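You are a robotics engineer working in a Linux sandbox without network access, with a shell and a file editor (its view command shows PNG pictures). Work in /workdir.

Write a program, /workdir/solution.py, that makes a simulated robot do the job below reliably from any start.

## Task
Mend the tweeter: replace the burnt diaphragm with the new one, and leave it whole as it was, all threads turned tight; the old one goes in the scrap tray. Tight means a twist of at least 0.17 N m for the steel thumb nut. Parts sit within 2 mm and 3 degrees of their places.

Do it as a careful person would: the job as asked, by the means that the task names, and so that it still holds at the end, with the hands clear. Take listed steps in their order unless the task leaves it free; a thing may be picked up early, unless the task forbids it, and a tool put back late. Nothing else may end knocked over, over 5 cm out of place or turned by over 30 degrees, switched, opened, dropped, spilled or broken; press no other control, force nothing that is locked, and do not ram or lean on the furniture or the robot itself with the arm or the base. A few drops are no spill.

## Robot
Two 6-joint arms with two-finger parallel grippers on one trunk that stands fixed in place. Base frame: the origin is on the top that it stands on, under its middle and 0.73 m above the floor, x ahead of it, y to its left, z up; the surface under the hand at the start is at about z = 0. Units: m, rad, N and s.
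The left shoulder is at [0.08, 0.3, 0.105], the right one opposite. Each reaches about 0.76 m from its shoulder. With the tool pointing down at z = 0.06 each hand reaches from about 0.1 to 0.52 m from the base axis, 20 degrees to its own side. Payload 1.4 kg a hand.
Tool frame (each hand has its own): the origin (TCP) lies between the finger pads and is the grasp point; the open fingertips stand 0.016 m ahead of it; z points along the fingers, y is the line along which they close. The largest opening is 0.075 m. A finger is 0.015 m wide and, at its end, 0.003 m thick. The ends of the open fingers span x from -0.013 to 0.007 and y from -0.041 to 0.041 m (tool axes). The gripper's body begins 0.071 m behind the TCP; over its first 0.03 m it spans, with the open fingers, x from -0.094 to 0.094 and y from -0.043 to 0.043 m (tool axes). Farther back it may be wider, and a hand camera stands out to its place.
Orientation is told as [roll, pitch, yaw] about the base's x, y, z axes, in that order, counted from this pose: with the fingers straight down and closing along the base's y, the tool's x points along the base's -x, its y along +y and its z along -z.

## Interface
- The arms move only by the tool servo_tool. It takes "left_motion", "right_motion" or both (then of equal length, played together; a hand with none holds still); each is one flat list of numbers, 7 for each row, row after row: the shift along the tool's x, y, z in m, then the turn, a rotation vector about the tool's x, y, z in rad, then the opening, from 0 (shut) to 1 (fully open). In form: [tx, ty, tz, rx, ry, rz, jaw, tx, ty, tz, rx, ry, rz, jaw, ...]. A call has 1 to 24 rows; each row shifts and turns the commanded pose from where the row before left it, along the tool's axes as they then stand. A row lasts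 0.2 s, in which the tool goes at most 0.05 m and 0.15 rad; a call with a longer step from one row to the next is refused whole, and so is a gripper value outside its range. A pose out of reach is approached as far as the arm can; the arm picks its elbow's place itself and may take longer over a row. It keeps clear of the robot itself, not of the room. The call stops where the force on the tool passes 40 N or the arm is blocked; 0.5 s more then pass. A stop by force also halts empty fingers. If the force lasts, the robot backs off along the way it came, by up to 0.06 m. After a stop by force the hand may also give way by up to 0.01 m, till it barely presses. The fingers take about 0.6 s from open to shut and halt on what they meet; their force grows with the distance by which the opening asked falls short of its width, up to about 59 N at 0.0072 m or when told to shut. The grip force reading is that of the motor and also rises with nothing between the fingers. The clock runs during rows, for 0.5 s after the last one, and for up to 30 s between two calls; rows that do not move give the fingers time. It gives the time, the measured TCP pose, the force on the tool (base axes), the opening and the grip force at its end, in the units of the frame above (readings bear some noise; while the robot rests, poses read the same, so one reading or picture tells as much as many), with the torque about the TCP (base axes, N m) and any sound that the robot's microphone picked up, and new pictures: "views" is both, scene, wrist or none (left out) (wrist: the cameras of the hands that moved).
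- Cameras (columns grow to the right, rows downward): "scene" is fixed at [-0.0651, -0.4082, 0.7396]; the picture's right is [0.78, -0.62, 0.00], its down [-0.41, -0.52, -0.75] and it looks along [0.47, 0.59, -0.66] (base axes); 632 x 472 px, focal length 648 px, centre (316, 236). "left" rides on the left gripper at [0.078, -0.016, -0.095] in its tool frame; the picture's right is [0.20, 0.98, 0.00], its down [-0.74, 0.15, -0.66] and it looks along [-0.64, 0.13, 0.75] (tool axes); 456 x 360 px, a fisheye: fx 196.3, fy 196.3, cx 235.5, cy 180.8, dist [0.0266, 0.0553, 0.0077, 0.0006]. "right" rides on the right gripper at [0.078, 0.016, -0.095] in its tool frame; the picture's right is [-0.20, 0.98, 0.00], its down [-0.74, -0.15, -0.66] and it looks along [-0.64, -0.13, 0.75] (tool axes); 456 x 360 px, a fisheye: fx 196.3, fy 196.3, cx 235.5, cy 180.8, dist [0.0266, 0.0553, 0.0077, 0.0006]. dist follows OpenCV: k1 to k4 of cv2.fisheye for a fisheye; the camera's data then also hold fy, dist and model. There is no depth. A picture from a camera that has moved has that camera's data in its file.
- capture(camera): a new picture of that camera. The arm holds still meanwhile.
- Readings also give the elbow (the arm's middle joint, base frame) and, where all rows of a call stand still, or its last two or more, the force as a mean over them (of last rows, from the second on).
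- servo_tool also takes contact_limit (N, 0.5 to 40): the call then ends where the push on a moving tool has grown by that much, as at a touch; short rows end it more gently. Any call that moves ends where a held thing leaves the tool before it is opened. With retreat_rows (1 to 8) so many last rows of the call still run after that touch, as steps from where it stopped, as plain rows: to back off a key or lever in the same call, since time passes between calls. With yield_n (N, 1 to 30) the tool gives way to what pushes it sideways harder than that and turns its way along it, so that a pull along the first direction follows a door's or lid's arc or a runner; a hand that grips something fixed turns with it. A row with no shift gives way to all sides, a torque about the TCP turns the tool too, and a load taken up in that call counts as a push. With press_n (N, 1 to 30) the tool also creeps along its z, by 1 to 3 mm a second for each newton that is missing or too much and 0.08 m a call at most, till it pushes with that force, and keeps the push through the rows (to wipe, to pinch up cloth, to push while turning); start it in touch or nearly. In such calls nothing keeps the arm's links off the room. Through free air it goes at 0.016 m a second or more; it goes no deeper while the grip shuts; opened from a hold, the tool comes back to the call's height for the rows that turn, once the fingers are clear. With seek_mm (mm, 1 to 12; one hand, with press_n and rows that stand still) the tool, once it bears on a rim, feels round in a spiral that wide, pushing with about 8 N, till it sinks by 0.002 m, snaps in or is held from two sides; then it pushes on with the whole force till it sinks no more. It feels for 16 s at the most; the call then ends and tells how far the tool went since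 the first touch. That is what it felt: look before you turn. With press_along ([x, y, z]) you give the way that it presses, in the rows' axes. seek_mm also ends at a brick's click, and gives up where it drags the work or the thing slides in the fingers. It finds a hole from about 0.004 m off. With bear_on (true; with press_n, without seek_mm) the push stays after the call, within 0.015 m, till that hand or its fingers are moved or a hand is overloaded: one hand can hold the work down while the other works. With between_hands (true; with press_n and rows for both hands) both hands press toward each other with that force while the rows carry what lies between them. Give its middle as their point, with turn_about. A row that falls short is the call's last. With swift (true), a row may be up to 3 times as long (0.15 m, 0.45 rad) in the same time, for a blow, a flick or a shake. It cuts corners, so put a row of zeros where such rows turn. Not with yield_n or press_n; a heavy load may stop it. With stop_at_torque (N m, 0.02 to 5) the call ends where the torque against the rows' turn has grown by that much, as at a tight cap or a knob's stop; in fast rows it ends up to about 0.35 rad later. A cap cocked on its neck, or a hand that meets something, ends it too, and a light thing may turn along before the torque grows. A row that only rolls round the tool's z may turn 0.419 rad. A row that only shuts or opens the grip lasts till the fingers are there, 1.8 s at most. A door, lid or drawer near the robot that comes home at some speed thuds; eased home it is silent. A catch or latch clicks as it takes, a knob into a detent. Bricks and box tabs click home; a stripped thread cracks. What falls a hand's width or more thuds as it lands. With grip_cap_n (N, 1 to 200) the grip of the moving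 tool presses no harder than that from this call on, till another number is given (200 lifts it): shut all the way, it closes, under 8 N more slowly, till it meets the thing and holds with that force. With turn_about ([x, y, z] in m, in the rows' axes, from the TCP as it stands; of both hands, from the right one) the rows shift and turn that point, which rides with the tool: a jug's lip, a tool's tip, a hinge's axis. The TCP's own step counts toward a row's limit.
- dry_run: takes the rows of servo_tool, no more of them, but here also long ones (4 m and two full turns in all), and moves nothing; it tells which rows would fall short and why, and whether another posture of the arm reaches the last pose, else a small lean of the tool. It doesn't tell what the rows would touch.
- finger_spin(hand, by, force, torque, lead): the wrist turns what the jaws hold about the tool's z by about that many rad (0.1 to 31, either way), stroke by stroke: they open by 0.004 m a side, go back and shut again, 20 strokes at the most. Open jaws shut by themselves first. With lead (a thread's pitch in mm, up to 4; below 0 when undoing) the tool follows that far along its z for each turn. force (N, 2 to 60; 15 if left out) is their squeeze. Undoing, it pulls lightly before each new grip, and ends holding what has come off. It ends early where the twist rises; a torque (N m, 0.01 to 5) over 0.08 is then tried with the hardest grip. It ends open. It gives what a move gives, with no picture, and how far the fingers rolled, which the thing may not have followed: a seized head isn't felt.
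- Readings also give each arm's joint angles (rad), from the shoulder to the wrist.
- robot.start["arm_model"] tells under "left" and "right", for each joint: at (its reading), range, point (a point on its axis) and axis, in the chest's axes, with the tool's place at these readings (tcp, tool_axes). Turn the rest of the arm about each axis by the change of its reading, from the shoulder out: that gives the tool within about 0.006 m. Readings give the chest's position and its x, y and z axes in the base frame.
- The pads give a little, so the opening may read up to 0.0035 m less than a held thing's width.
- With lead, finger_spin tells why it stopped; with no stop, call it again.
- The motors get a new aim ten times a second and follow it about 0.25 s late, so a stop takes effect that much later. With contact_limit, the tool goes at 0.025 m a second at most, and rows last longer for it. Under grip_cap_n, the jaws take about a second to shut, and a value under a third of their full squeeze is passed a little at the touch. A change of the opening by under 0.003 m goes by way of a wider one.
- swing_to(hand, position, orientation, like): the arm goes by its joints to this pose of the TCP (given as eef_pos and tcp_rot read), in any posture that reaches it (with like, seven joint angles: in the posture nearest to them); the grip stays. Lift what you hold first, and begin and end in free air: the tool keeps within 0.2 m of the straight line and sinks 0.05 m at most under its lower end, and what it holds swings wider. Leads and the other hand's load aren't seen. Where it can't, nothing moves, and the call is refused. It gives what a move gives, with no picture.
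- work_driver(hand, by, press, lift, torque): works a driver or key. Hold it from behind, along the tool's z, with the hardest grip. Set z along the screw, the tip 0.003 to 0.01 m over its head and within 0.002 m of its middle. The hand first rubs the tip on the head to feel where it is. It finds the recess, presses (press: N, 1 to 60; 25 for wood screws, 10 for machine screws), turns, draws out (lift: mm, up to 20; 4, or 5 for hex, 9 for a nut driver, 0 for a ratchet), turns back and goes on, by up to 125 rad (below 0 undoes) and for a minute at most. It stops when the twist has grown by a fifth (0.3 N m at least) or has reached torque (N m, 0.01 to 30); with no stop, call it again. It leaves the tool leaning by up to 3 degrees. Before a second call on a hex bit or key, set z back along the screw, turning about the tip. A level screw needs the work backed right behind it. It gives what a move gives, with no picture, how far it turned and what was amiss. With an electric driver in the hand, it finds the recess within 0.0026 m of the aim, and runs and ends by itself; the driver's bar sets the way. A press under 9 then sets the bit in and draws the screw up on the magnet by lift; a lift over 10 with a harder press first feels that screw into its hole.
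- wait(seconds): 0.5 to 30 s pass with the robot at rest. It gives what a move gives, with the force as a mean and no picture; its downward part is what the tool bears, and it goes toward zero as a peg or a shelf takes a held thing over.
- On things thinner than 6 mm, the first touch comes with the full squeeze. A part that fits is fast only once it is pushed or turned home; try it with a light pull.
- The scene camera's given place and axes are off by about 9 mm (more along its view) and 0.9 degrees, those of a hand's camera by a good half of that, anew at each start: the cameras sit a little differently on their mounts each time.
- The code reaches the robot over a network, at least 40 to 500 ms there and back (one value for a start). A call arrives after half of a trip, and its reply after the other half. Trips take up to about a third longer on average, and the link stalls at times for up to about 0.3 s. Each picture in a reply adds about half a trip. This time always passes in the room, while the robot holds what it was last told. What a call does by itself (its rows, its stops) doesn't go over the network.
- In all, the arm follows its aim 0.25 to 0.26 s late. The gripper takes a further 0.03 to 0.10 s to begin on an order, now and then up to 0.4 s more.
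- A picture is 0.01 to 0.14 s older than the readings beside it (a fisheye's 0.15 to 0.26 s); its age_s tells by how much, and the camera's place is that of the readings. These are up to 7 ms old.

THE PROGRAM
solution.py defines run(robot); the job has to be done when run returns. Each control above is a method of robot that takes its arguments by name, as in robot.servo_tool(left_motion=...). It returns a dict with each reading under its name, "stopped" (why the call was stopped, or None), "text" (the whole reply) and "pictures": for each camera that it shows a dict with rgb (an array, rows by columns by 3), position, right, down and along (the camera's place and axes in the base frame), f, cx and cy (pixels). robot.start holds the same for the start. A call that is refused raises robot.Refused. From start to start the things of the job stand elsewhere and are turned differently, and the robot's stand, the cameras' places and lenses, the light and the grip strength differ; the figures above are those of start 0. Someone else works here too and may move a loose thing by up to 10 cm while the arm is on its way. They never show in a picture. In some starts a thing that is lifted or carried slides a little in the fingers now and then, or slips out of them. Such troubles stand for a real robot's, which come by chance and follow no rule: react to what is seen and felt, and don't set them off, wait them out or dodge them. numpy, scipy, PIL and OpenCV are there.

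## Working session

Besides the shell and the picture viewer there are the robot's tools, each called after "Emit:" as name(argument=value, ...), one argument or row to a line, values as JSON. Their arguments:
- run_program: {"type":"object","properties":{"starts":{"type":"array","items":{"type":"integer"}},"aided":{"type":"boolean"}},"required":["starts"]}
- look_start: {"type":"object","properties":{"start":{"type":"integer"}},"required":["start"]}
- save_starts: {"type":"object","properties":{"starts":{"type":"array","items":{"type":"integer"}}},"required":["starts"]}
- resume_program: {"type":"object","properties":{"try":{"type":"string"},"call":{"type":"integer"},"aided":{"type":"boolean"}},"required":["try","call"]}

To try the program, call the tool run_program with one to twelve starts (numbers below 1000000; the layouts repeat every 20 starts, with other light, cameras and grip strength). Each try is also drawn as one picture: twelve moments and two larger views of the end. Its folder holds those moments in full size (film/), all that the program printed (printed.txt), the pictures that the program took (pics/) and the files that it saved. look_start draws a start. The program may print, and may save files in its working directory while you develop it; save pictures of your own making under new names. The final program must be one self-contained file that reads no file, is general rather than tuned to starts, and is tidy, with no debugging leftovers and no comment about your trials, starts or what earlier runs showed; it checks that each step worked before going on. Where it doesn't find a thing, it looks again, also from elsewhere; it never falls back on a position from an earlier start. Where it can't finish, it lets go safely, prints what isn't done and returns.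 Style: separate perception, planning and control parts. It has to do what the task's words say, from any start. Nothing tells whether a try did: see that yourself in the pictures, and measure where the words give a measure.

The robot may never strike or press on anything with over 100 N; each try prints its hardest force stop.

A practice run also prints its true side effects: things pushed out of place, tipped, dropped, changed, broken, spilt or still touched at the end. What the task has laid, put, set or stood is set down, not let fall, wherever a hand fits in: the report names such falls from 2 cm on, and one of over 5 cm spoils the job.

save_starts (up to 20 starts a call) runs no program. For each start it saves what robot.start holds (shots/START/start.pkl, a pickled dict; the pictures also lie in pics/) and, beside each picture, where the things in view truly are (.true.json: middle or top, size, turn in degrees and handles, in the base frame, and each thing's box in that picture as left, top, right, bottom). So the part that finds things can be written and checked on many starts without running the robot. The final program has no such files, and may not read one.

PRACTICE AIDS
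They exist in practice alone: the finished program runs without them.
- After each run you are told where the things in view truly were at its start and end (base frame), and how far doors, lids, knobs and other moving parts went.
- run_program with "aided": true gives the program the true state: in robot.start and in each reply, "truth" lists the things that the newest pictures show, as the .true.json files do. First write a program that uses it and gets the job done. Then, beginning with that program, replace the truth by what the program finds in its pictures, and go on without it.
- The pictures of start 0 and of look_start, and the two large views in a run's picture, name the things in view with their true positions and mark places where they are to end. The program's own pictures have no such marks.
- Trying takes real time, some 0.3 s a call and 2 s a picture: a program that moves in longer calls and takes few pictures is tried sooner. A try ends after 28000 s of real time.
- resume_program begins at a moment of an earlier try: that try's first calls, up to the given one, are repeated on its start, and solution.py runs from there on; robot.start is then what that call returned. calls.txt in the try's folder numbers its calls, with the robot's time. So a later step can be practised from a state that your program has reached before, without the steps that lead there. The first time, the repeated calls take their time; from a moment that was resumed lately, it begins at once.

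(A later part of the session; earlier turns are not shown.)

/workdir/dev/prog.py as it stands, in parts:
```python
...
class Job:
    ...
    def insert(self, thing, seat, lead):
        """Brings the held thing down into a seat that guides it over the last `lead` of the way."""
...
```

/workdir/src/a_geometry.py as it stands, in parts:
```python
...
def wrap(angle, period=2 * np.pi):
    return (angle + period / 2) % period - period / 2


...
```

```bash
cd /workdir && cat src/f_*.py; cat dev/wrap.py
```

```text
# ---------------------------------------------------------------------------------------------
# The job
# ---------------------------------------------------------------------------------------------

LIGHT_SQUEEZE = 0.0035
FIRM_SQUEEZE = 0.007
TIGHT_STOP = 0.38
TRIES = 6
SEARCH_PATTERN = [np.zeros(3)] * 2 + [0.0013 * heading(turned * np.pi / 3) for turned in (0, 3, 1, 4, 2, 5)]


class Job:
    def __init__(self, robot):
        calibration = Calibration(robot.start)
        self.arm, self.scene = Arm(robot, calibration), Scene(calibration)
        self.planner = Planner(self.scene)
        self.tray = None

    # Looking

    def look(self, **options):
        view = self.arm.picture()
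        self.scene.observe(view, self.arm.joints, **options)
        self.arm.refresh()
        return view

    def travel(self, goal, opening=None):
        arm = self.arm
        sag = UP * max(arm.aim[2, 3] - arm.pose[2, 3], 0)
        route = self.planner.route(arm.pose, goal, arm.load)
        arm.move(*[shifted(pose, sag) for pose in route], opening=opening)

    def survey(self):
        """Finds the board and the tweeter, and learns the arm's errors. Gives the old parts."""
        arm, scene = self.arm, self.scene
        arm.stow_other_arm()
        for lookout in self.planner.overviews():
            arm.move(shifted(arm.aim, UP * max(0.15 - arm.aim[2, 3], 0)), lookout)
            view = arm.picture()
            if ((scene.board is not None or scene.find_board(view, arm.joints))
                    and scene.find_tweeter(view, arm.joints)):
                break
        else:
            raise Trouble("the tweeter is not in sight")
        arm.refresh()
        stack = [scene.add(kind, scene.seat(kind), scene.magnet) for kind in (COVER, CAP, BURNT)]
        nuts = [scene.add(NUT, scene.seat(NUT, stud), scene.magnet) for stud in range(3)]
        for station in self.planner.survey():
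            self.travel(station)
            view = self.look(windows=(14, 8, 4, 2.5, 2), tips=True)
            if apart(view.eye, scene.magnet.foot) < 0.14:
                scene.find_studs(view)
        if len(scene.stud_turns) < 3:
            raise Trouble("the thumb nuts are not in sight")
        return stack, nuts

    def seek(self, kind, near, ignoring=None):
        """Looks for a thing on the board, from here and then from one lookout after another."""
        for lookout in [None] + self.planner.lookouts(near):
            if lookout is not None:
                self.travel(lookout)
            pose = self.scene.search(self.look(), kind, ignoring)
            if pose is not None:
                return pose
        raise Trouble(f"the {kind.name} is not in sight")

    def spot(self, thing, reach=0.008):
        """Corrects the place of a loose thing from a new picture."""
        view = self.look()
        if thing.carrier is not self.scene.magnet:
            pose = self.scene.locate(view, thing, reach)
            if pose is None:
                thing.lost = True
                raise Trouble(f"the {thing.kind.name} is not where it was")
            thing.put(pose)

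    def sits(self, thing, seat):
        """Whether a new picture shows the thing in its seat."""
        thing.put(seat, self.scene.magnet)
        pose = self.scene.locate(self.look(), thing)
        return pose is not None and apart(pose[:3, 3], thing.foot) < 0.0018

    # Taking and setting down

    def reach_for(self, thing, hand=None):
        """Brings the open fingers round a thing, watching that it stays where it is."""
        arm, kind = self.arm, thing.kind
        grip = inverse(thing.pose) @ (self.planner.grip(thing) if hand is None else hand)
        above = kind.height - kind.grip[0] + 0.005
        self.travel(shifted(thing.pose @ grip, UP * (above + 0.015)), loose_opening(kind))
        self.spot(thing, 0.015)
        arm.approach(shifted(thing.pose @ grip, UP * (above + 0.005)))
        self.spot(thing)
        arm.descend(thing.pose @ grip, (above, 0.005, 0.0))
        self.spot(thing)
        arm.settle(thing.pose @ grip, 0.0012)

    def take(self, thing):
        """Grips a thing, learns how it lies in the hand, and lifts it clear."""
        arm, kind = self.arm, thing.kind
        if arm.load is thing:
            return
        self.reach_for(thing)
        arm.set_fingers(kind.width - (FIRM_SQUEEZE if kind is COVER else LIGHT_SQUEEZE))
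        if not arm.holds(kind):
            raise Trouble("the fingers did not meet it")
        self.spot(thing, 0.005)
        on_studs = kind is COVER and thing.carrier is self.scene.magnet
        thing.put(thing.pose, arm)
        arm.load, start = thing, arm.pose
        for height in (0.006, 0.014, 0.028) if on_studs else (0.014,):
            arm.approach(shifted(start, UP * height), pace=0.006)

    def check_grip(self, thing):
        """Looks how the held thing lies in the fingers. Tells whether it is as it was taken."""
        pose = self.scene.in_hand(self.look(), thing, self.arm.pose)
        if pose is None:
            return False
        change = gap(pose, thing.pose)
        steady = norm(change[:3]) < 0.002 and norm(change[3:5]) < 0.05
        if thing.kind is COVER or not steady:
            thing.put(pose, self.arm)
        return steady

    def let_go(self, carrier=None):
        """Opens the fingers and rises from the thing."""
        arm, thing = self.arm, self.arm.load
        arm.load = None
        thing.put(upright(*thing.foot, yaw_of(thing.pose)), carrier)
        arm.set_fingers(loose_opening(thing.kind))
        arm.approach(shifted(arm.pose, UP * (thing.kind.height - thing.kind.grip[0] + 0.012)))

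    def press(self, hand, depth, pace=0.005):
        """Lowers the command till it lies `depth` below the given pose of the tool."""
        aim = nudged(self.arm.aim, gap(hand, self.arm.pose))
        aim[2, 3] = hand[2, 3] - depth
        self.arm.move(aim, pace=pace)

    def set_down(self, thing):
        """Stands the held thing on a free place of the board."""
        arm = self.arm
        place = self.planner.landing(thing, self.planner.parking(thing))
        self.travel(shifted(place, UP * 0.015) @ inverse(thing.local))
        self.check_grip(thing)
        self.press(place @ inverse(thing.local), 0.002)
        self.let_go()
        thing.put(upright(*thing.foot[:2], BOARD_TOP, yaw_of(thing.pose)))
        self.spot(thing)

    def insert(self, thing, seat, lead):
        """Brings the held thing down into a seat that guides it over the last `lead` of the way."""
        arm, magnet = self.arm, self.scene.magnet
        clear = BOARD_TOP + STUD_TOP + 0.01 - seat[2, 3]
        seat = inverse(magnet.pose) @ seat

        def hand(offset=0.0):
            return shifted(magnet.pose @ seat, offset) @ inverse(thing.local)

        def lacking():
            return arm.pose[2, 3] - hand()[2, 3]

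        self.travel(hand(UP * (clear + 0.006)))
        if not self.check_grip(thing):
            raise Trouble("it has slid in the fingers")
        if clear > lead + 0.02:
            arm.descend(hand(), (clear - 0.002, lead + 0.018))
        for offset in SEARCH_PATTERN:
            arm.approach(hand(offset + UP * (lead + 0.012)))
            if not self.check_grip(thing):
                raise Trouble("it has slid in the fingers")
            arm.descend(hand(offset), lead + np.array([0.008, 0.005, 0.002, -0.004]))
            if lacking() > lead - 0.0025:
                arm.move(shifted(arm.aim, -UP * 0.003))
            if lacking() < lead - 0.0025:
                break
        else:
            raise Trouble("it does not find its seat")
        for _ in range(5):
            if lacking() > 0.008:
                arm.descend(hand(), (0.007,))
            arm.move(shifted(arm.aim, -UP * (lacking() + 0.001)), pace=0.004)
            for _ in range(2):
                if lacking() < 0.0013:
                    return
                self.wiggle()
            if lacking() < 0.0013:
                return
            arm.approach(hand(UP * 0.011))
            self.check_grip(thing)
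        raise Trouble("it does not go down into its seat")

    def wiggle(self):
        """Works the held thing round and to and fro, a little beyond the joints' friction."""
        middle = self.arm.aim
        outward = heading(self.planner.linkage.bearing(middle[:3, 3]))
        self.arm.move(*[nudged(middle, np.r_[0.004 * np.sin(phase) * outward
                                             + 0.0025 * np.cos(phase) * np.cross(UP, outward),
                                             0.02 * np.sin(2 * phase) * UP])
                        for phase in np.arange(12) * np.pi / 6], middle)

    # Turning the nuts

    def stroke(self, nut, start, end, squeeze, press=0.0, **options):
        """Takes a new grip at one heading and turns the nut to another. Tells why it stopped."""
        arm, loose, shut = self.arm, loose_opening(NUT), NUT.width - squeeze

        def arc(first, last, pace, rise, opening):
            shares = np.linspace(0, 1, int(np.ceil(abs(last - first) / pace)) + 1)[1:]
            return [(shifted(grip_pose(NUT, nut.pose, first + (last - first) * share, NUT.leans[0]),
                             UP * rise(share)), opening) for share in shares]

        yaw = self.planner.yaw(arm.aim)
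        steps = [(None, loose)] if arm.asked < loose else []
        if arm.asked < NUT.width:
            steps.insert(0, (grip_pose(NUT, nut.pose, yaw, NUT.leans[0]), arm.asked))
        steps += arc(yaw, start, 0.42, lambda share: 0, loose) + [(None, loose), (None, shut)]
        travel = THREAD_PITCH * (end - start) / (2 * np.pi)
        if options:
            arm.play(steps, swift=True)
            stopped = arm.play(arc(start, end, 0.1, lambda share: travel * share - press, shut),
                               **options)
        else:
            stopped = arm.play(steps + arc(start, end, 0.42, lambda share: travel * share - press,
                                           shut), swift=True)
        if not arm.holds(NUT):
            raise Trouble("the fingers did not meet it")
        lowest = self.scene.seat(NUT)[2, 3]
        height = np.clip(nut.foot[2] + travel, lowest, lowest + THREAD_LENGTH)
        nut.put(upright(*nut.foot[:2], height), self.scene.magnet)
        return stopped

    def comes_off(self, nut):
        """Pulls lightly on the gripped nut. Tells whether it follows."""
        arm, start = self.arm, self.arm.aim
        grip = inverse(arm.pose) @ nut.pose
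        for pull, least in ((0.009, 0.003), (0.014, 0.009)):
            arm.move(shifted(start, UP * pull), pace=0.005)
            if arm.pose[2, 3] - start[2, 3] < least:
                return False
        nut.put(arm.pose @ grip, arm)
        arm.load = nut
        return True

    def reach_for_nut(self, nut):
        bearing = self.planner.linkage.bearing(nut.foot)
        self.reach_for(nut, grip_pose(NUT, nut.pose, bearing, NUT.leans[0]))

    def unscrew(self, nut):
        self.reach_for_nut(nut)
        low, high = self.planner.stroke_range(nut)
        top = self.scene.seat(NUT)[2, 3] + THREAD_LENGTH
        for _ in range(24):
            self.stroke(nut, low, high, LIGHT_SQUEEZE)
            if nut.foot[2] > top - 0.3 * THREAD_PITCH and self.comes_off(nut):
                return
        raise Trouble("it does not come off its stud")

    def tighten(self, nut):
        """Runs a nut down its stud, and turns it on till two firm strokes in a row are stopped."""
        low, high = self.planner.stroke_range(nut)
        middle, seated = (low + high) / 2, self.scene.seat(NUT)[2, 3]
        while nut.foot[2] > seated + 0.3 * THREAD_PITCH:
            self.stroke(nut, high, low, LIGHT_SQUEEZE, press=0.003)
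        stops = 0
        for _ in range(20):
            stopped = self.stroke(nut, middle + 1.15, middle - 1.15, FIRM_SQUEEZE, press=0.002,
                                  stop_at_torque=TIGHT_STOP)
            resisted = "torque" in stopped if stopped else self.arm.torque > 0.3
            stops = stops + 1 if resisted else 0
            if stops == 2:
                return
        raise Trouble("it does not get tight")

    # The steps of the repair. Each goes on from wherever its thing is.

    def take_out(self, thing):
        if thing.kind is NUT and thing.carrier is self.scene.magnet:
            self.unscrew(thing)
        elif thing.carrier is self.scene.magnet:
            self.take(thing)
        if self.arm.load is thing:
            self.set_down(thing)

    def scrap(self, thing):
        arm, tray = self.arm, self.tray
        self.take(thing)
        self.travel(shifted(self.planner.into_tray(thing, tray), UP * 0.04))
        self.spot(tray, 0.015)
        hand = self.planner.into_tray(thing, tray)
        arm.approach(shifted(hand, UP * 0.035))
        self.press(hand, 0.001, pace=0.007)
        self.let_go()
        thing.put(upright(*thing.foot[:2], BOARD_TOP + TRAY_WALL))
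        self.look()

    def put_in(self, thing):
        kind, scene = thing.kind, self.scene
        self.take(thing)
        seat = self.planner.landing(thing, scene.seat(kind), alike=kind is COVER)
        self.insert(thing, seat, {NEW: POLE_HEIGHT, CAP: 0.006, COVER: 0.016}[kind])
        self.let_go(scene.magnet)
        if not self.sits(thing, upright(*scene.seat(kind)[:3, 3], yaw_of(seat))):
            raise Trouble("it does not sit in its place")

    def screw_on(self, nut, stud):
        arm, scene = self.arm, self.scene
        if nut.carrier is not scene.magnet:
            self.take(nut)
            start = shifted(scene.seat(NUT, stud), UP * THREAD_LENGTH)
            self.insert(nut, self.planner.landing(nut, start), 0.0075)
            arm.load = None
            nut.put(shifted(scene.seat(NUT, stud), UP * THREAD_LENGTH), scene.magnet)
        else:
            self.reach_for_nut(nut)
        self.tighten(nut)
        arm.load = nut
        self.let_go(scene.magnet)
        if not self.sits(nut, scene.seat(NUT, stud)):
            raise Trouble("it is not down on the cover")

    def recover(self, thing, trouble):
        """Frees the hand after a mishap: what it still holds is set down, all else is sought anew."""
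        arm = self.arm
        print(f"{thing.kind.name}: {trouble}")
        if arm.load and arm.holds(thing.kind):
            return
        if arm.load:
            thing.put(upright(*thing.foot[:2], BOARD_TOP))
        arm.load, thing.lost = None, True
        arm.set_fingers(max(arm.asked, loose_opening(thing.kind)))

    def attempt(self, step, thing, *arguments):
        """Does a step, and does it again where it did not work out."""
        for _ in range(TRIES):
            try:
                if self.arm.load:
                    self.set_down(self.arm.load)
                for lost in [other for other in self.scene.things if other.lost]:
                    lost.put(self.seek(lost.kind, lost.foot, lost))
                    lost.lost = False
                return step(thing, *arguments)
            except Trouble as trouble:
                self.recover(thing, trouble)
        raise Trouble(f"the {thing.kind.name} could not be handled")

    def steps(self):
        scene = self.scene
        (cover, cap, burnt), nuts = self.survey()
        new = scene.add(NEW, self.seek(NEW, scene.magnet.foot))
        self.tray = scene.add(TRAY, self.seek(TRAY, scene.magnet.foot))
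        return ([(self.take_out, thing) for thing in nuts + [cover, cap]] + [(self.scrap, burnt)]
                + [(self.put_in, thing) for thing in (new, cap, cover)]
                + [(self.screw_on, nut, stud) for stud, nut in enumerate(nuts)])

    def run(self):
        for step in self.steps():
            self.attempt(*step)
        self.travel(self.planner.overviews()[0], MAX_OPENING)


def run(robot):
    Job(robot).run()
"""Development only: runs the built program with logging, and compares its beliefs with the truth."""
import sys,os,time,traceback,types,pickle
import numpy as np
from rec import Rec
NAMES={'thumb nut':'steel thumb nut','damper cap':'yellow damper cap','magnet':'horn tweeter magnet'}
def f(a,k=1000,n=1): return ' '.join(f'{x*k:.{n}f}' for x in np.ravel(a))
def go(robot,source=None,resume=None,hook=None):
    P=types.ModuleType('prog');sys.modules['prog']=P;src=source or open('/workdir/dev/prog.py').read();open('prog_used.py','w').write(src);exec(compile(src,'prog_used.py','exec'),P.__dict__)
    r=Rec(robot,resume);S=open('sum.txt','w',buffering=1);J=[None];clock=[0]
    def say(*a): print(*a,file=S);r.say('   >',*a)
    def W():
        s=J[0].scene;m=r.truth['horn tweeter magnet'][0]
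        return P.upright(*s.magnet.foot[:2],0,P.yaw_of(s.board))@P.inverse(P.upright(*m['centre'][:2],0))
    def err(t,pose=None):
        T=r.truth.get(NAMES.get(t.kind.name,t.kind.name))
        if not T or 'horn tweeter magnet' not in r.truth: return ''
        pose=t.pose if pose is None else pose;w=W();c=P.carry(P.inverse(w),P.carry(pose,P.UP*t.kind.height/2));x=min(T,key=lambda x:np.linalg.norm(x['centre']-c))
        o=f"e[{f(c-x['centre'])}] z{x['foot_top_z'][0]*1000:.0f}"+(f" TILT{x['tilt']}" if x['tilt']>1 else '')
        if t.kind is P.COVER: o+=' dy%.1f'%np.degrees(P.wrap(P.yaw_of(P.inverse(w)@pose)-np.radians(x['yaw']+90),2*np.pi/3))
        if t.kind is P.NUT and abs(x['foot_top_z'][0]-0.078)<0.006: o+=' yaw%.0f'%x['yaw']
        return o
    def after(cls,name,fn):
        old=getattr(cls,name)
        def new(self,*a,**k):
            res=old(self,*a,**k);fn(self,res,*a,**k);return res
        setattr(cls,name,new)
    def before(cls,name,fn):
        old=getattr(cls,name)
        def new(self,*a,**k):
            fn(self,*a,**k);return old(self,*a,**k)
        setattr(cls,name,new)
    after(P.Job,'__init__',lambda s,res,*a:J.__setitem__(0,s))
    def noted(s,res,reply): clock[0]=reply['clock']
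    after(P.Arm,'note',noted)
    def played(s,res,*a,**k):
        z=s.pose[:3,2];r.say('     at',f(s.pose[:3,3]),'yaw %.2f'%P.hand_yaw(s.pose),'lag',f(P.gap(s.aim,s.pose)[:3]),err(s.load) if s.load else '')
        if res and 'torque' not in res: say(f'#{r.n} STOP',res[:150])
    after(P.Arm,'play',played)
    def looked(s,v,**k):
        r.say(f'     look #{r.n} b{v.board_support[0]}/{v.board_support[1]} t{v.tweeter_support[0]}/{v.tweeter_support[1]} tips{v.tips_seen}')
        if v.tweeter_support[1]>20 and v.tweeter_support[0]<0.6*v.tweeter_support[1] or v.board_support[1]>20 and v.board_support[0]<0.6*v.board_support[1]: say(f'#{r.n} WEAK b{v.board_support[0]}/{v.board_support[1]} t{v.tweeter_support[0]}/{v.tweeter_support[1]}')
    after(P.Job,'look',looked)
    def sup(v): return '%d/%d+%d/%d'%getattr(v,'fit_support',(0,0,0,0))
    after(P.Scene,'locate',lambda s,res,v,t,*a,**k:say(f'#{r.n} loc',t.kind.name.split()[-1][:5],sup(v),'NONE '+err(t) if res is None else f"d[{f((res-t.pose)[:2,3])}] "+err(t,res)))
    after(P.Scene,'in_hand',lambda s,res,v,t,*a,**k:say(f'#{r.n} held',sup(v),'NONE '+err(t) if res is None else f"d[{f(P.gap(res,t.pose)[:3])}|{f(P.gap(res,t.pose)[3:],57.3)}] "+err(t,res)))
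    def surveyed(s,res):
        c=s.scene.calibration;say('survey board',f(s.scene.board[:2,3]),f(P.yaw_of(s.scene.board),57.3),'studs',f(np.array(s.scene.stud_turns)-P.yaw_of(s.scene.board),57.3),'magnet',f(P.carry(P.inverse(s.scene.board),s.scene.magnet.foot)[:2]),'mount',f(c.state[c.MOUNT]))
    after(P.Job,'survey',surveyed)
    for name in ('take_out','scrap','put_in','screw_on'):
        before(P.Job,name,lambda s,t,*a,name=name:say(f'== #{r.n} t{clock[0]:.0f} {name} {t.kind.name} at',f(t.foot,1000,0)))
    after(P.Job,'take',lambda s,res,t:say(f'#{r.n} taken o{s.arm.opening} g{s.arm.grip_force} yaw%.2f'%P.hand_yaw(s.arm.pose),err(t)))
    after(P.Job,'press',lambda s,res,*a,**k:say(f'#{r.n} press',f(P.gap(s.arm.pose,a[0])[:3]),err(s.arm.load) if s.arm.load else ''))
    after(P.Job,'insert',lambda s,res,t,*a,**k:say(f'#{r.n} inserted',err(t)))
    after(P.Job,'unscrew',lambda s,res,t:say(f'#{r.n} off g{s.arm.grip_force}',err(t)))
    def stroked(s,res,nut,*a,**k):
        (say if 'stop_at_torque' in k else r.say)(f'#{r.n} stroke g{s.arm.grip_force:.0f} T{s.arm.torque}',(res or '')[:18],err(nut))
    after(P.Job,'stroke',stroked)
    if hasattr(P.Job,'recover'): before(P.Job,'recover',lambda s,t,*a:say(f'!! #{r.n} RECOVER',*a,err(t)))
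    def dump(s,*a):
        sc=s.scene;c=sc.calibration
        pickle.dump(dict(n=r.n,state=c.state,cov=c.covariance,board=sc.board,magnet=sc.magnet.pose,turns=sc.stud_turns,command=s.arm.command,asked=s.arm.asked,
            things=[(t.kind.name,t.local,None if t.carrier is None else 'magnet' if t.carrier is sc.magnet else 'arm',getattr(t,'lost',False)) for t in sc.things]),open(f'state{r.n}.pkl','wb'))
    before(P.Job,'attempt',dump);P.dump=dump
    if hasattr(P.Job,'wiggle'): after(P.Job,'wiggle',lambda s,res:say(f'#{r.n} wiggle',f(s.arm.load.foot[2]),err(s.arm.load)))
    if hasattr(P.Arm,'descend'): after(P.Arm,'descend',lambda s,res,T,h:say(f'#{r.n} descend',f(s.pose[:3,3]-T[:3,3]),err(s.load)) if s.load else None)
    if hook: hook(P,r,say,err)
    t0=time.process_time()
    try: P.run(r)
    except Exception: say('CRASH',' | '.join(l.strip() for l in traceback.format_exc().split('\n') if 'prog_used' in l or 'solution' in l or l[:1] not in ' T')[-500:],repr(sys.exc_info()[1]))
    say(f'END #{r.n} t{clock[0]:.0f} cpu{time.process_time()-t0:.0f}')

def restore(P,r,job,run,n):
    """Gives a fresh job the beliefs that an earlier try had after call n."""
    from rec import load
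    D=pickle.load(open(f'/workdir/runs/{run}/state{n}.pkl','rb'));L=load(run)[:n+1];sc=job.scene;c=sc.calibration;a=job.arm
    for nm,kw,rep in L[1:]: pickle.dump((nm,kw,rep),r.f);r.note(rep)
    r.n=n;r.old=[];c.state,c.covariance=D['state'],D['cov'];sc.board=D['board'];sc.magnet=P.Thing(P.MAGNET,D['magnet']);sc.stud_turns=D['turns']
    a.note([x[2] for x in L if 'left_opening' in x[2]][-1]);a.command,a.asked=D['command'],D['asked']
    K={k.name:k for k in (P.COVER,P.CAP,P.BURNT,P.NUT,P.NEW,P.TRAY)}
    for name,local,carrier,lost in D['things']:
        t=sc.add(K[name],local);t.carrier={None:None,'magnet':sc.magnet,'arm':a}[carrier];t.lost=lost
        if carrier=='arm': a.load=t
        if t.kind is P.TRAY: job.tray=t
```

```bash
cd /workdir && cat dev/rec.py dev/build.py && python3 dev/build.py && cp solution.py dev/exp011.py && cat > solution.py <<'E'
import sys; sys.path.insert(0,'/workdir/dev'); import wrap
def run(robot): wrap.go(robot)
E
```

```text
"""Development only: logs every call, and replays an earlier try's replies for resume_program."""
import pickle, numpy as np, os, time
class Rec:
    def __init__(s,robot,resume=None):
        s.r=robot;s.Refused=robot.Refused if robot else Exception;s.old=[];s.n=0;s.f=open('calls.pkl','wb');s.t=open('log.txt','w',buffering=1);s.truth={}
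        if resume:
            s.old=load(resume[0])[:resume[1]+1];s.start=s.old[0][2]
        else: s.start=robot.start
        pickle.dump(('start',{},s.start),s.f);s.note(s.start)
    def note(s,r):
        if r.get('truth'):
            T={}
            for t in r['truth']:
                if 'size' in t and 'centre' in t: T.setdefault(t['name'],[]).append(t)
            s.truth.update(T)
    def say(s,*a): print(*a,file=s.t)
    def __getattr__(s,name):
        def call(**kw):
            s.n+=1;t0=time.time()
            if s.n<len(s.old):
                nm,_,r=s.old[s.n]
                if nm!=name: raise RuntimeError(f'replay mismatch at {s.n}: {nm} vs {name}')
            else: r=getattr(s.r,name)(**kw)
            pickle.dump((name,kw,r),s.f);s.f.flush();s.note(r)
            if name!='capture':
                ex=[l for l in r['text'].split('\n') if not l.startswith(('clock','left_','right_','chest','left joints allow','right joints allow'))]
                d='right' if kw.get('hand')=='right' or 'right_motion' in kw else 'left'
                k={a:b for a,b in kw.items() if not a.endswith('motion') and a!='hand'}
                if d+'_eef_pos' in r: s.say(f"#{s.n} {name[:5]} {k or ''} t{r['clock']} w{time.time()-t0:.0f} o{r[d+'_opening']} g{r[d+'_grip_force']} F{r[d+'_ft_force']} T{r[d+'_ft_torque']}",r['stopped'] or '',' | '.join(ex))
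                else: s.say(f"#{s.n} {name} {r['text']}")
            return r
        return call
def load(run):
    out=[];f=open(f'/workdir/runs/{run}/calls.pkl','rb')
    while True:
        try: out.append(pickle.load(f))
        except EOFError: return out
import glob
def source(): return ''.join(open(f).read() for f in sorted(glob.glob('/workdir/src/*.py')))
if __name__=='__main__': open('/workdir/dev/prog.py','w').write(source())
```

Emit:
run_program(
  starts=[0,10,14,18],
  aided=true,
)

```text
start 0: the program ran to its end; ended at 938 s after 488 calls; force stops 0; side effects: hd nut2 is still touched; picture: runs/012_start0/film.png
truly, at the start (base frame, m): new diaphragm middle [0.337, 0.199, 0.02], turned 57.0 degrees; rear cover middle [0.367, 0.065, 0.069], turned -90.0 degrees; steel thumb nut middle [0.41, 0.065, 0.089], turned -90.0 degrees; steel thumb nut middle [0.346, 0.102, 0.089], turned -90.0 degrees; steel thumb nut middle [0.346, 0.028, 0.089], turned -90.0 degrees; scrap tray top [0.387, -0.145, 0.015], turned -90.0 degrees; scrap tray middle [0.387, -0.145, 0.023], turned -90.0 degrees; horn tweeter magnet middle [0.367, 0.065, 0.049], turned -90.0 degrees; repair board middle [0.357, 0.065, 0.006], turned -90.0 degrees; tweeter leaflet middle [0.643, 0.049, 0.133], turned -91.0 degrees; flight case left latch middle [0.488, -0.617, -0.015], turned to 0.0 degrees (shut 0.0, open 70.0); cable reeler crank middle [0.306, 0.68, 0.312], turned to 0.0 degrees (shut 0.0, open 360.0)
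truly, at the end (base frame, m): rear cover middle [0.367, 0.065, 0.069], turned -91.0 degrees; steel thumb nut middle [0.41, 0.065, 0.089], turned -138.0 degrees; steel thumb nut middle [0.346, 0.102, 0.089], turned 150.0 degrees; steel thumb nut middle [0.346, 0.026, 0.119], turned -71.0 degrees; burnt diaphragm middle [0.388, -0.149, 0.024], turned -120.0 degrees; scrap tray top [0.387, -0.145, 0.015], turned -90.0 degrees; horn tweeter magnet middle [0.367, 0.065, 0.049], turned -90.0 degrees; repair board middle [0.357, 0.065, 0.006], turned -90.0 degrees; scrap tray middle [0.387, -0.145, 0.023], turned -90.0 degrees; tweeter leaflet middle [0.643, 0.049, 0.133], turned -91.0 degrees; flight case left latch middle [0.488, -0.617, -0.015], turned to 0.0 degrees (shut 0.0, open 70.0)
truly, parts that move: flight case left latch turns from 0 (shut) to 70 (open) degrees: 0 at the start, 0 to 0 on the way, 0 at the end; cable reeler crank turns from 0 (shut) to 360 (open) degrees: 0 at the start, 0 to 0 on the way, 0 at the end
thumb nut: it has slid in the fingers
thumb nut: it has slid in the fingers
thumb nut: it has slid in the fingers
thumb nut: it has slid in the fingers
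thumb nut: it has slid in the fingers
thumb nut: it has slid in the fingers

start 10: the program ran to its end; ended at 481 s after 210 calls; force stops 0; side effects: none; picture: runs/012_start10/film.png
truly, at the start (base frame, m): new diaphragm middle [0.432, 0.174, 0.02], turned 45.0 degrees; rear cover middle [0.367, 0.065, 0.069], turned -90.0 degrees; steel thumb nut middle [0.41, 0.065, 0.089], turned -90.0 degrees; steel thumb nut middle [0.346, 0.102, 0.089], turned -90.0 degrees; steel thumb nut middle [0.346, 0.028, 0.089], turned -90.0 degrees; scrap tray top [0.36, -0.068, 0.015], turned -173.0 degrees; horn tweeter magnet middle [0.367, 0.065, 0.049], turned -90.0 degrees; scrap tray middle [0.36, -0.068, 0.023], turned -173.0 degrees; repair board middle [0.357, 0.065, 0.006], turned -90.0 degrees; tweeter leaflet middle [0.638, 0.132, 0.133], turned -91.0 degrees; flight case left latch middle [0.488, -0.617, -0.015], turned to 0.0 degrees (shut 0.0, open 70.0); cable reeler crank middle [0.306, 0.68, 0.312], turned to 0.0 degrees (shut 0.0, open 360.0)
truly, at the end (base frame, m): new diaphragm middle [0.432, 0.174, 0.02], turned 45.0 degrees; yellow damper cap middle [0.243, 0.115, 0.017], turned -119.0 degrees; rear cover middle [0.34, 0.27, 0.033], turned -89.0 degrees; steel thumb nut middle [0.308, 0.169, 0.024], turned -13.0 degrees; steel thumb nut middle [0.374, 0.159, 0.023], turned 164.0 degrees; steel thumb nut middle [0.257, 0.019, 0.024], turned -82.0 degrees; burnt diaphragm middle [0.359, -0.068, 0.024], turned -165.0 degrees; scrap tray top [0.36, -0.068, 0.015], turned -172.0 degrees; scrap tray middle [0.36, -0.068, 0.023], turned -172.0 degrees; horn tweeter magnet middle [0.367, 0.065, 0.049], turned -89.0 degrees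; repair board middle [0.357, 0.065, 0.006], turned -90.0 degrees; tweeter leaflet middle [0.638, 0.132, 0.133], turned -91.0 degrees; flight case left latch middle [0.488, -0.617, -0.015], turned to 0.0 degrees (shut 0.0, open 70.0)
truly, parts that move: flight case left latch turns from 0 (shut) to 70 (open) degrees: 0 at the start, 0 to 0 on the way, 0 at the end; cable reeler crank turns from 0 (shut) to 360 (open) degrees: 0 at the start, 0 to 0 on the way, 0 at the end
thumb nut: the fingers did not meet it
new diaphragm: the way leads out of the arm's reach
new diaphragm: the way leads out of the arm's reach
new diaphragm: the way leads out of the arm's reach
new diaphragm: the way leads out of the arm's reach
new diaphragm: the way leads out of the arm's reach
new diaphragm: the way leads out of the arm's reach

start 14: the program ran to its end; ended at 919 s after 492 calls; force stops 0; side effects: none; picture: runs/012_start14/film.png
truly, at the start (base frame, m): new diaphragm middle [0.448, 0.276, 0.02], turned -44.0 degrees; rear cover middle [0.367, 0.065, 0.069], turned -90.0 degrees; steel thumb nut middle [0.41, 0.065, 0.089], turned -90.0 degrees; steel thumb nut middle [0.346, 0.102, 0.089], turned -90.0 degrees; steel thumb nut middle [0.346, 0.028, 0.089], turned -90.0 degrees; scrap tray top [0.387, -0.145, 0.015], turned -90.0 degrees; scrap tray middle [0.387, -0.145, 0.023], turned -90.0 degrees; horn tweeter magnet middle [0.367, 0.065, 0.049], turned -90.0 degrees; repair board middle [0.357, 0.065, 0.006], turned -90.0 degrees; tweeter leaflet middle [0.653, 0.097, 0.133], turned -85.0 degrees; flight case left latch middle [0.488, -0.617, -0.015], turned to 0.0 degrees (shut 0.0, open 70.0)
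truly, at the end (base frame, m): rear cover middle [0.366, 0.065, 0.069], turned -90.0 degrees; steel thumb nut middle [0.41, 0.065, 0.089], turned -139.0 degrees; steel thumb nut middle [0.345, 0.102, 0.089], turned 176.0 degrees; steel thumb nut middle [0.296, -0.029, 0.024], turned -159.0 degrees; burnt diaphragm middle [0.381, -0.146, 0.024], turned -104.0 degrees; scrap tray top [0.387, -0.145, 0.015], turned -90.0 degrees; horn tweeter magnet middle [0.367, 0.065, 0.049], turned -90.0 degrees; repair board middle [0.357, 0.065, 0.006], turned -90.0 degrees; scrap tray middle [0.387, -0.145, 0.023], turned -90.0 degrees; tweeter leaflet middle [0.653, 0.097, 0.133], turned -85.0 degrees; flight case left latch middle [0.488, -0.617, -0.015], turned to 0.0 degrees (shut 0.0, open 70.0)
truly, parts that move: flight case left latch turns from 0 (shut) to 70 (open) degrees: 0 at the start, 0 to 0 on the way, 0 at the end
burnt diaphragm: the scrap tray is not where it was
thumb nut: it has slid in the fingers
thumb nut: it slipped from the fingers
thumb nut: the thumb nut is not where it was
thumb nut: it has slid in the fingers
thumb nut: the thumb nut is not where it was
thumb nut: the thumb nut is not where it was

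start 18: the program ran to its end; ended at 924 s after 500 calls; force stops 0; side effects: none; picture: runs/012_start18/film.png
truly, at the start (base frame, m): new diaphragm middle [0.248, 0.304, 0.02], turned -129.0 degrees; rear cover middle [0.317, 0.065, 0.069], turned -90.0 degrees; steel thumb nut middle [0.36, 0.065, 0.089], turned -90.0 degrees; steel thumb nut middle [0.296, 0.102, 0.089], turned -90.0 degrees; steel thumb nut middle [0.296, 0.028, 0.089], turned -90.0 degrees; scrap tray top [0.337, -0.145, 0.015], turned -90.0 degrees; scrap tray middle [0.337, -0.145, 0.023], turned -90.0 degrees; horn tweeter magnet middle [0.317, 0.065, 0.049], turned -90.0 degrees; repair board middle [0.307, 0.065, 0.006], turned -90.0 degrees; tweeter leaflet middle [0.596, 0.036, 0.133], turned -91.0 degrees; flight case left latch middle [0.438, -0.617, -0.015], turned to 0.0 degrees (shut 0.0, open 70.0)
truly, at the end (base frame, m): rear cover middle [0.317, 0.065, 0.069], turned -91.0 degrees; steel thumb nut middle [0.36, 0.065, 0.089], turned -81.0 degrees; steel thumb nut middle [0.296, 0.102, 0.089], turned -121.0 degrees; burnt diaphragm middle [0.337, -0.146, 0.024], turned -125.0 degrees; scrap tray top [0.337, -0.145, 0.015], turned -90.0 degrees; horn tweeter magnet middle [0.317, 0.065, 0.049], turned -90.0 degrees; repair board middle [0.307, 0.065, 0.006], turned -90.0 degrees; scrap tray middle [0.337, -0.145, 0.023], turned -90.0 degrees; tweeter leaflet middle [0.596, 0.036, 0.133], turned -91.0 degrees; flight case left latch middle [0.438, -0.617, -0.015], turned to 0.0 degrees (shut 0.0, open 70.0)
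truly, parts that move: flight case left latch turns from 0 (shut) to 70 (open) degrees: 0 at the start, 0 to 0 on the way, 0 at the end; cable reeler crank turns from 0 (shut) to 360 (open) degrees: 0 at the start, 0 to 0 on the way, 0 at the end
thumb nut: it has slid in the fingers
thumb nut: it has slid in the fingers
thumb nut: it slipped from the fingers
thumb nut: the thumb nut is not in sight
thumb nut: the thumb nut is not in sight
thumb nut: the thumb nut is not in sight
```

```bash
cd /workdir && sed -n '/put_in new/,$p' runs/012_start0/sum.txt | cut -c1-150
```

```text
== #165 t390 put_in new diaphragm at 358 185 11
#167 loc diaph 46/46+0/0 d[0.3 0.5] e[0.2 0.5 -0.2] z11
#169 loc diaph 47/47+0/0 d[0.2 -0.1] e[0.3 0.4 -0.3] z11
#173 WEAK b51/52 t36/61
#173 loc diaph 50/51+0/0 d[-0.2 -0.0] e[0.1 0.5 -0.4] z11
#175 loc diaph 35/36+0/0 d[0.1 0.3] e[0.3 0.8 -0.4] z11
#176 taken o0.0543 g11.7 yaw-0.24 e[0.4 1.4 -0.6] z21
#178 held 33/37+0/0 d[0.5 0.2 0.1|0.1 -0.4 0.0] e[0.2 0.6 -0.5] z111
#180 descend 1.2 -1.1 20.3 e[1.2 0.9 -0.7] z67
#182 held 37/37+0/0 d[0.8 -0.0 -0.2|0.0 -0.9 -0.0] e[0.6 0.6 -1.6] z63
#186 descend -0.2 -0.1 2.6 e[-0.1 0.9 -1.4] z50
#188 inserted e[-0.3 0.5 -1.3] z47
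#191 loc diaph 40/46+0/0 d[-0.4 -0.1] e[-0.4 -0.1 -0.2] z47
== #191 t424 put_in damper cap at 265 -60 11
#193 WEAK b76/81 t33/64
#193 loc cap 53/53+0/0 d[0.0 0.0] e[0.0 -0.2 -0.2] z11
#195 WEAK b54/56 t28/62
#195 loc cap 52/52+0/0 d[0.0 -0.0] e[0.0 -0.3 -0.3] z11
#199 WEAK b39/40 t20/54
#199 loc cap 49/49+0/0 d[0.1 0.3] e[0.2 0.1 -0.3] z11
#201 WEAK b53/54 t19/55
#201 loc cap 30/31+0/0 d[-1.0 -0.7] e[0.1 0.4 -0.3] z11
#202 taken o0.0545 g23.3 yaw-1.04 e[-0.7 0.9 -0.4] z18
#204 held 30/30+0/0 d[-0.2 0.4 0.3|-0.1 0.0 -0.0] e[-0.6 0.4 0.5] z108
#206 descend 0.1 0.1 24.3 e[0.1 -0.7 0.0] z82
#208 held 31/31+0/0 d[0.0 0.6 0.1|-0.1 0.1 -0.0] e[-0.6 0.1 -0.2] z76
#212 descend -0.2 0.2 4.0 e[-0.2 -0.8 -0.2] z63
#214 inserted e[-0.8 -0.4 -0.2] z59
#217 loc cap 51/52+0/0 d[0.7 0.8] e[-0.3 0.8 -0.3] z59
== #217 t457 put_in rear cover at 459 278 11
#219 loc cover 67/81+2/2 d[0.0 0.1] e[0.1 0.6 0.2] z11 dy0.2
#221 loc cover 66/80+2/2 d[0.1 0.2] e[0.1 0.8 0.1] z11 dy0.2
#225 loc cover 61/73+2/2 d[-0.2 0.1] e[-0.1 0.9 0.2] z11 dy0.2
#228 loc cover 63/74+2/2 d[0.1 -0.2] e[0.0 0.7 0.3] z11 dy0.3
#229 taken o0.0287 g46.9 yaw0.02 e[-0.3 0.9 0.8] z16 dy0.3
#231 held 31/56+2/2 d[-0.0 -0.2 0.4|-0.1 -0.1 0.0] e[-0.6 -0.3 0.0] z106 dy-0.1
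#233 descend -0.4 -0.2 32.7 e[0.5 0.8 0.7] z78 dy-0.1
#235 held 30/46+2/2 d[-0.4 0.7 -0.1|0.2 0.5 0.4] e[0.4 -0.2 0.3] z74 dy0.1
#239 descend -0.8 -0.5 12.0 e[-0.8 -0.5 -0.0] z59 dy0.6
#240 descend -0.7 -0.1 11.5 e[-0.7 -0.1 -0.5] z58 dy0.7
#242 wiggle 47.1 e[0.4 -0.5 -0.9] z47 dy-0.0
#242 inserted e[0.4 -0.5 -0.9] z47 dy-0.0
#245 loc cover 45/49+0/0 d[0.1 0.1] e[0.1 0.1 -0.1] z47 dy-0.1
== #245 t498 screw_on thumb nut at 280 8 11
#247 WEAK b70/70 t36/93
#247 loc nut 0/0+1/1 d[-0.2 -0.6] e[-0.4 1.2 -0.6] z11
#249 WEAK b61/67 t36/93
#249 loc nut 0/0+1/1 d[0.1 -0.1] e[-0.3 1.1 -0.6] z11
#253 WEAK b57/57 t27/73
#253 loc nut 0/0+1/1 d[-0.0 0.3] e[-0.4 1.3 -0.6] z11
#256 WEAK b60/60 t26/74
#256 loc nut 0/0+1/1 d[-1.0 -0.8] e[-1.5 0.6 -0.6] z11
#257 taken o0.024 g22.9 yaw-1.03 e[-1.2 1.1 -0.0] z20
#259 held 0/0+1/1 d[0.0 0.2 0.7|-0.2 -0.1 0.0] e[-2.5 0.4 0.9] z106
#261 held 0/0+1/1 d[0.1 0.3 0.7|-0.3 -0.2 0.0] e[-2.1 0.4 1.0] z97
#265 descend -0.6 -0.3 6.9 e[-1.5 -0.4 0.1] z87
#268 held 0/0+1/1 d[0.0 -0.0 0.8|0.1 0.1 -0.0] e[-1.9 0.1 0.6] z95
#272 descend 0.2 1.6 7.1 e[-1.7 -0.6 0.3] z87
#275 held 0/0+1/1 d[0.0 0.0 1.0|0.0 0.1 0.0] e[-2.2 0.5 1.3] z96
#279 descend 0.0 -0.1 7.2 e[-1.7 -0.2 0.4] z87
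#282 held 0/0+1/1 d[0.0 -0.0 0.4|0.1 0.1 0.0] e[-2.2 0.2 0.7] z95
#286 descend -0.4 0.1 1.4 e[-1.6 0.0 0.5] z81 yaw-104
#288 wiggle 81.8 e[-1.5 0.3 0.2] z81 yaw-105
#288 inserted e[-1.5 0.3 0.2] z81 yaw-105
#302 stroke g46 T0.01  e[-0.0 -0.1 -0.6] z77 yaw-88
#304 stroke g58 T-0.11 stopped in row 10  e[-0.0 -0.1 -0.6] z76 yaw-135
#306 stroke g47 T-0.21 stopped in row 3 ( e[-0.0 -0.1 -0.6] z76 yaw-138
#309 loc nut 0/0+1/1 d[0.0 0.1] e[0.0 0.0 -0.6] z76 yaw-138
== #309 t640 screw_on thumb nut at 286 114 11
#311 WEAK b107/118 t1/29
#311 loc nut 0/0+1/1 d[-0.5 0.1] e[-0.5 -0.6 -0.6] z11
#313 WEAK b107/115 t3/26
#313 loc nut 0/0+1/1 d[0.1 0.3] e[-0.4 -0.3 -0.6] z11
#317 loc nut 0/0+1/1 d[-0.2 1.6] e[-0.6 1.3 -0.6] z11
#322 loc nut 0/0+1/1 d[0.4 -0.8] e[-1.2 1.5 -0.6] z11
#323 taken o0.0238 g23.1 yaw-0.77 e[-0.4 1.3 0.4] z23
#325 held 0/0+1/1 d[-0.1 -0.4 -0.4|0.5 0.3 0.0] e[-1.7 0.6 0.8] z109
#327 held 0/0+1/1 d[-0.0 -0.1 0.2|0.2 0.1 -0.0] e[-1.6 0.9 0.5] z98
#331 descend -0.3 -0.9 7.1 e[-1.7 0.4 0.3] z87
#334 held 0/0+1/1 d[0.0 -0.0 0.3|0.1 0.1 -0.0] e[-1.4 0.8 0.9] z91
#338 descend 0.4 -0.3 7.4 e[-1.1 1.0 0.6] z87
#341 held 0/0+1/1 d[0.2 0.6 0.4|-0.8 -0.5 -0.0] e[-1.6 0.8 0.9] z93
#345 descend 0.1 0.3 7.0 e[-1.0 0.5 0.2] z87
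#348 held 0/0+1/1 d[-0.1 -0.2 0.2|0.3 0.2 -0.0] e[-0.7 0.8 0.8] z91
#352 descend 0.2 0.0 3.6 e[-1.5 0.3 0.8] z83 yaw-176
#353 inserted e[-1.8 0.4 0.3] z81 yaw-176
#365 stroke g46 T-0.01 stopped in row 4 ( e[-0.4 0.3 -0.6] z76 yaw153
#367 stroke g58 T-0.16 stopped in row 3 ( e[-0.4 0.3 -0.6] z76 yaw150
#370 loc nut 0/0+1/1 d[-0.4 -0.3] e[-0.9 -0.0 -0.6] z76 yaw150
== #370 t768 screw_on thumb nut at 446 155 11
#372 loc nut 0/0+1/1 d[-0.1 -0.4] e[-0.7 0.4 -0.6] z11
#374 loc nut 0/0+1/1 d[0.1 -0.1] e[-0.6 0.3 -0.6] z11
#378 WEAK b32/32 t16/54
#378 loc nut 0/0+1/1 d[-0.5 0.3] e[-1.1 0.6 -0.6] z11
#381 WEAK b34/34 t15/53
#381 loc nut 0/0+1/1 d[0.3 -0.6] e[-0.9 0.1 -0.6] z11
#382 taken o0.024 g23.4 yaw-0.25 e[-0.9 -0.6 0.5] z19
#384 held 0/0+1/1 d[-0.3 -0.2 -0.5|0.5 -0.1 -0.0] e[-0.5 0.1 -0.7] z108
#386 held 0/0+0/0 NONE e[-0.2 -0.3 -0.2] z98
!! #386 RECOVER it has slid in the fingers e[-0.2 -0.3 -0.2] z98
#388 held 0/0+1/1 d[0.0 -0.3 -0.2|0.2 0.3 -0.0] e[0.4 -0.1 -1.0] z29
#389 press -0.7 0.9 -0.7 e[0.3 0.8 -1.3] z11
#392 loc nut 0/0+1/1 d[-0.7 -0.4] e[-0.6 0.5 -0.6] z11
== #392 t800 screw_on thumb nut at 278 94 11
#394 loc nut 0/0+1/1 d[-0.1 0.1] e[-0.7 0.7 -0.6] z11
#396 loc nut 0/0+1/1 d[0.1 -0.2] e[-0.6 0.5 -0.6] z11
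#400 loc nut 0/0+1/1 d[-0.1 -0.4] e[-0.7 0.1 -0.6] z11
#402 WEAK b90/102 t10/29
#402 loc nut 0/0+1/1 d[-0.1 -0.3] e[-0.8 -0.2 -0.6] z11
#403 taken o0.0238 g23.4 yaw-0.25 e[-0.8 -0.2 0.1] z21
#405 held 0/0+1/1 d[0.0 0.0 -0.2|-0.1 0.0 0.0] e[-0.9 1.3 0.8] z106
#407 held 0/0+0/0 NONE e[-0.0 0.8 0.8] z96
!! #407 RECOVER it has slid in the fingers e[-0.0 0.8 0.8] z96
#409 WEAK b98/124 t13/32
#409 held 0/0+1/1 d[-0.0 -0.0 -0.2|-0.0 -0.0 -0.0] e[-1.2 -0.3 -0.2] z29
#410 press -1.4 0.4 0.1 e[-1.6 -0.6 -0.5] z11
#413 loc nut 0/0+1/1 d[0.8 0.6] e[0.1 0.1 -0.6] z11
== #413 t830 screw_on thumb nut at 279 95 11
#415 loc nut 0/0+1/1 d[-0.3 0.1] e[-0.1 0.3 -0.6] z11
#417 WEAK b97/122 t23/40
#417 loc nut 0/0+1/1 d[-0.1 -0.2] e[-0.2 0.2 -0.6] z11
#421 loc nut 0/0+1/1 d[0.2 -0.1] e[-0.0 0.0 -0.6] z11
#423 loc nut 0/0+1/1 d[-0.4 -0.3] e[-0.4 0.8 -0.6] z11
#424 taken o0.0237 g23.2 yaw-0.25 e[0.2 0.8 0.7] z21
#426 held 0/0+0/0 NONE e[0.7 1.0 1.2] z104
!! #426 RECOVER it has slid in the fingers e[0.7 1.0 1.2] z104
#428 WEAK b99/125 t18/34
#428 held 0/0+1/1 d[0.1 -0.7 -0.9|0.4 0.8 -0.0] e[-0.0 -0.1 -0.8] z29
#429 press 0.2 -0.6 0.0 e[-0.1 0.5 -0.6] z11
#432 loc nut 0/0+1/1 d[-0.8 -0.3] e[-0.9 0.3 -0.6] z11
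== #432 t858 screw_on thumb nut at 279 93 11
#434 loc nut 0/0+1/1 d[-0.0 -0.1] e[-1.0 0.3 -0.6] z11
#436 loc nut 0/0+1/1 d[0.0 0.1] e[-0.9 0.4 -0.6] z11
#440 loc nut 0/0+1/1 d[0.2 -0.4] e[-0.7 -0.1 -0.6] z11
#442 WEAK b90/102 t15/29
#442 loc nut 0/0+1/1 d[-0.4 0.2] e[-1.1 0.2 -0.6] z11
#443 taken o0.0238 g22.2 yaw-0.25 e[-0.8 0.8 0.7] z20
#445 held 0/0+1/1 d[-0.5 -0.2 -0.8|0.7 -0.2 -0.0] e[-0.1 0.8 -0.1] z108
#447 held 0/0+0/0 NONE e[-0.3 0.9 0.5] z98
!! #447 RECOVER it has slid in the fingers e[-0.3 0.9 0.5] z98
#449 WEAK b96/123 t18/36
#449 held 0/0+1/1 d[0.1 -0.3 0.3|0.3 0.6 -0.0] e[-1.2 -0.1 0.0] z26
#450 press 0.4 0.2 -0.0 e[-0.9 0.2 -0.6] z11
#453 loc nut 0/0+1/1 d[0.4 0.3] e[-0.5 0.6 -0.6] z11
== #453 t888 screw_on thumb nut at 280 94 11
#455 loc nut 0/0+1/1 d[-0.0 -0.1] e[-0.5 0.5 -0.6] z11
#457 WEAK b99/123 t21/40
#457 loc nut 0/0+1/1 d[-0.0 -0.5] e[-0.6 0.1 -0.6] z11
#461 loc nut 0/0+1/1 d[-0.0 0.1] e[-0.6 0.2 -0.6] z11
#464 WEAK b89/101 t16/28
#464 loc nut 0/0+1/1 d[-0.1 -0.1] e[-0.7 0.2 -0.6] z11
#465 taken o0.0239 g23.4 yaw-0.24 e[-0.6 0.9 0.2] z20
#467 held 0/0+1/1 d[-0.4 -0.2 -0.4|0.6 -0.1 -0.0] e[-0.1 0.5 0.1] z105
#469 held 0/0+0/0 NONE e[0.3 1.3 0.4] z99
!! #469 RECOVER it has slid in the fingers e[0.3 1.3 0.4] z99
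#471 WEAK b98/124 t17/30
#471 held 0/0+1/1 d[0.1 -0.4 -0.0|0.3 0.5 -0.0] e[-0.7 -0.5 0.4] z28
#472 press -1.1 0.4 -0.2 e[-0.3 0.7 -0.8] z11
#475 loc nut 0/0+1/1 d[-0.1 -0.3] e[-0.5 0.3 -0.6] z11
== #475 t920 screw_on thumb nut at 278 94 11
#477 loc nut 0/0+1/1 d[-0.2 -0.1] e[-0.6 0.3 -0.6] z11
#479 WEAK b98/122 t22/38
#479 loc nut 0/0+1/1 d[0.1 -0.3] e[-0.5 -0.0 -0.6] z11
#483 loc nut 0/0+1/1 d[-0.2 -0.5] e[-0.7 -0.5 -0.6] z11
#485 loc nut 0/0+1/1 d[-0.3 0.4] e[-1.0 -0.0 -0.6] z11
#486 taken o0.0238 g23.5 yaw-0.25 e[-0.6 0.0 0.2] z19
#488 held 0/0+0/0 NONE e[0.3 1.6 0.7] z107
!! #488 RECOVER it has slid in the fingers e[0.3 1.6 0.7] z107
CRASH File "prog_used.py", line 1465, in run | File "prog_used.py", line 1460, in run | File "prog_used.py", line 1447, in attempt | prog.Trouble: the
END #488 t938 cpu77
```

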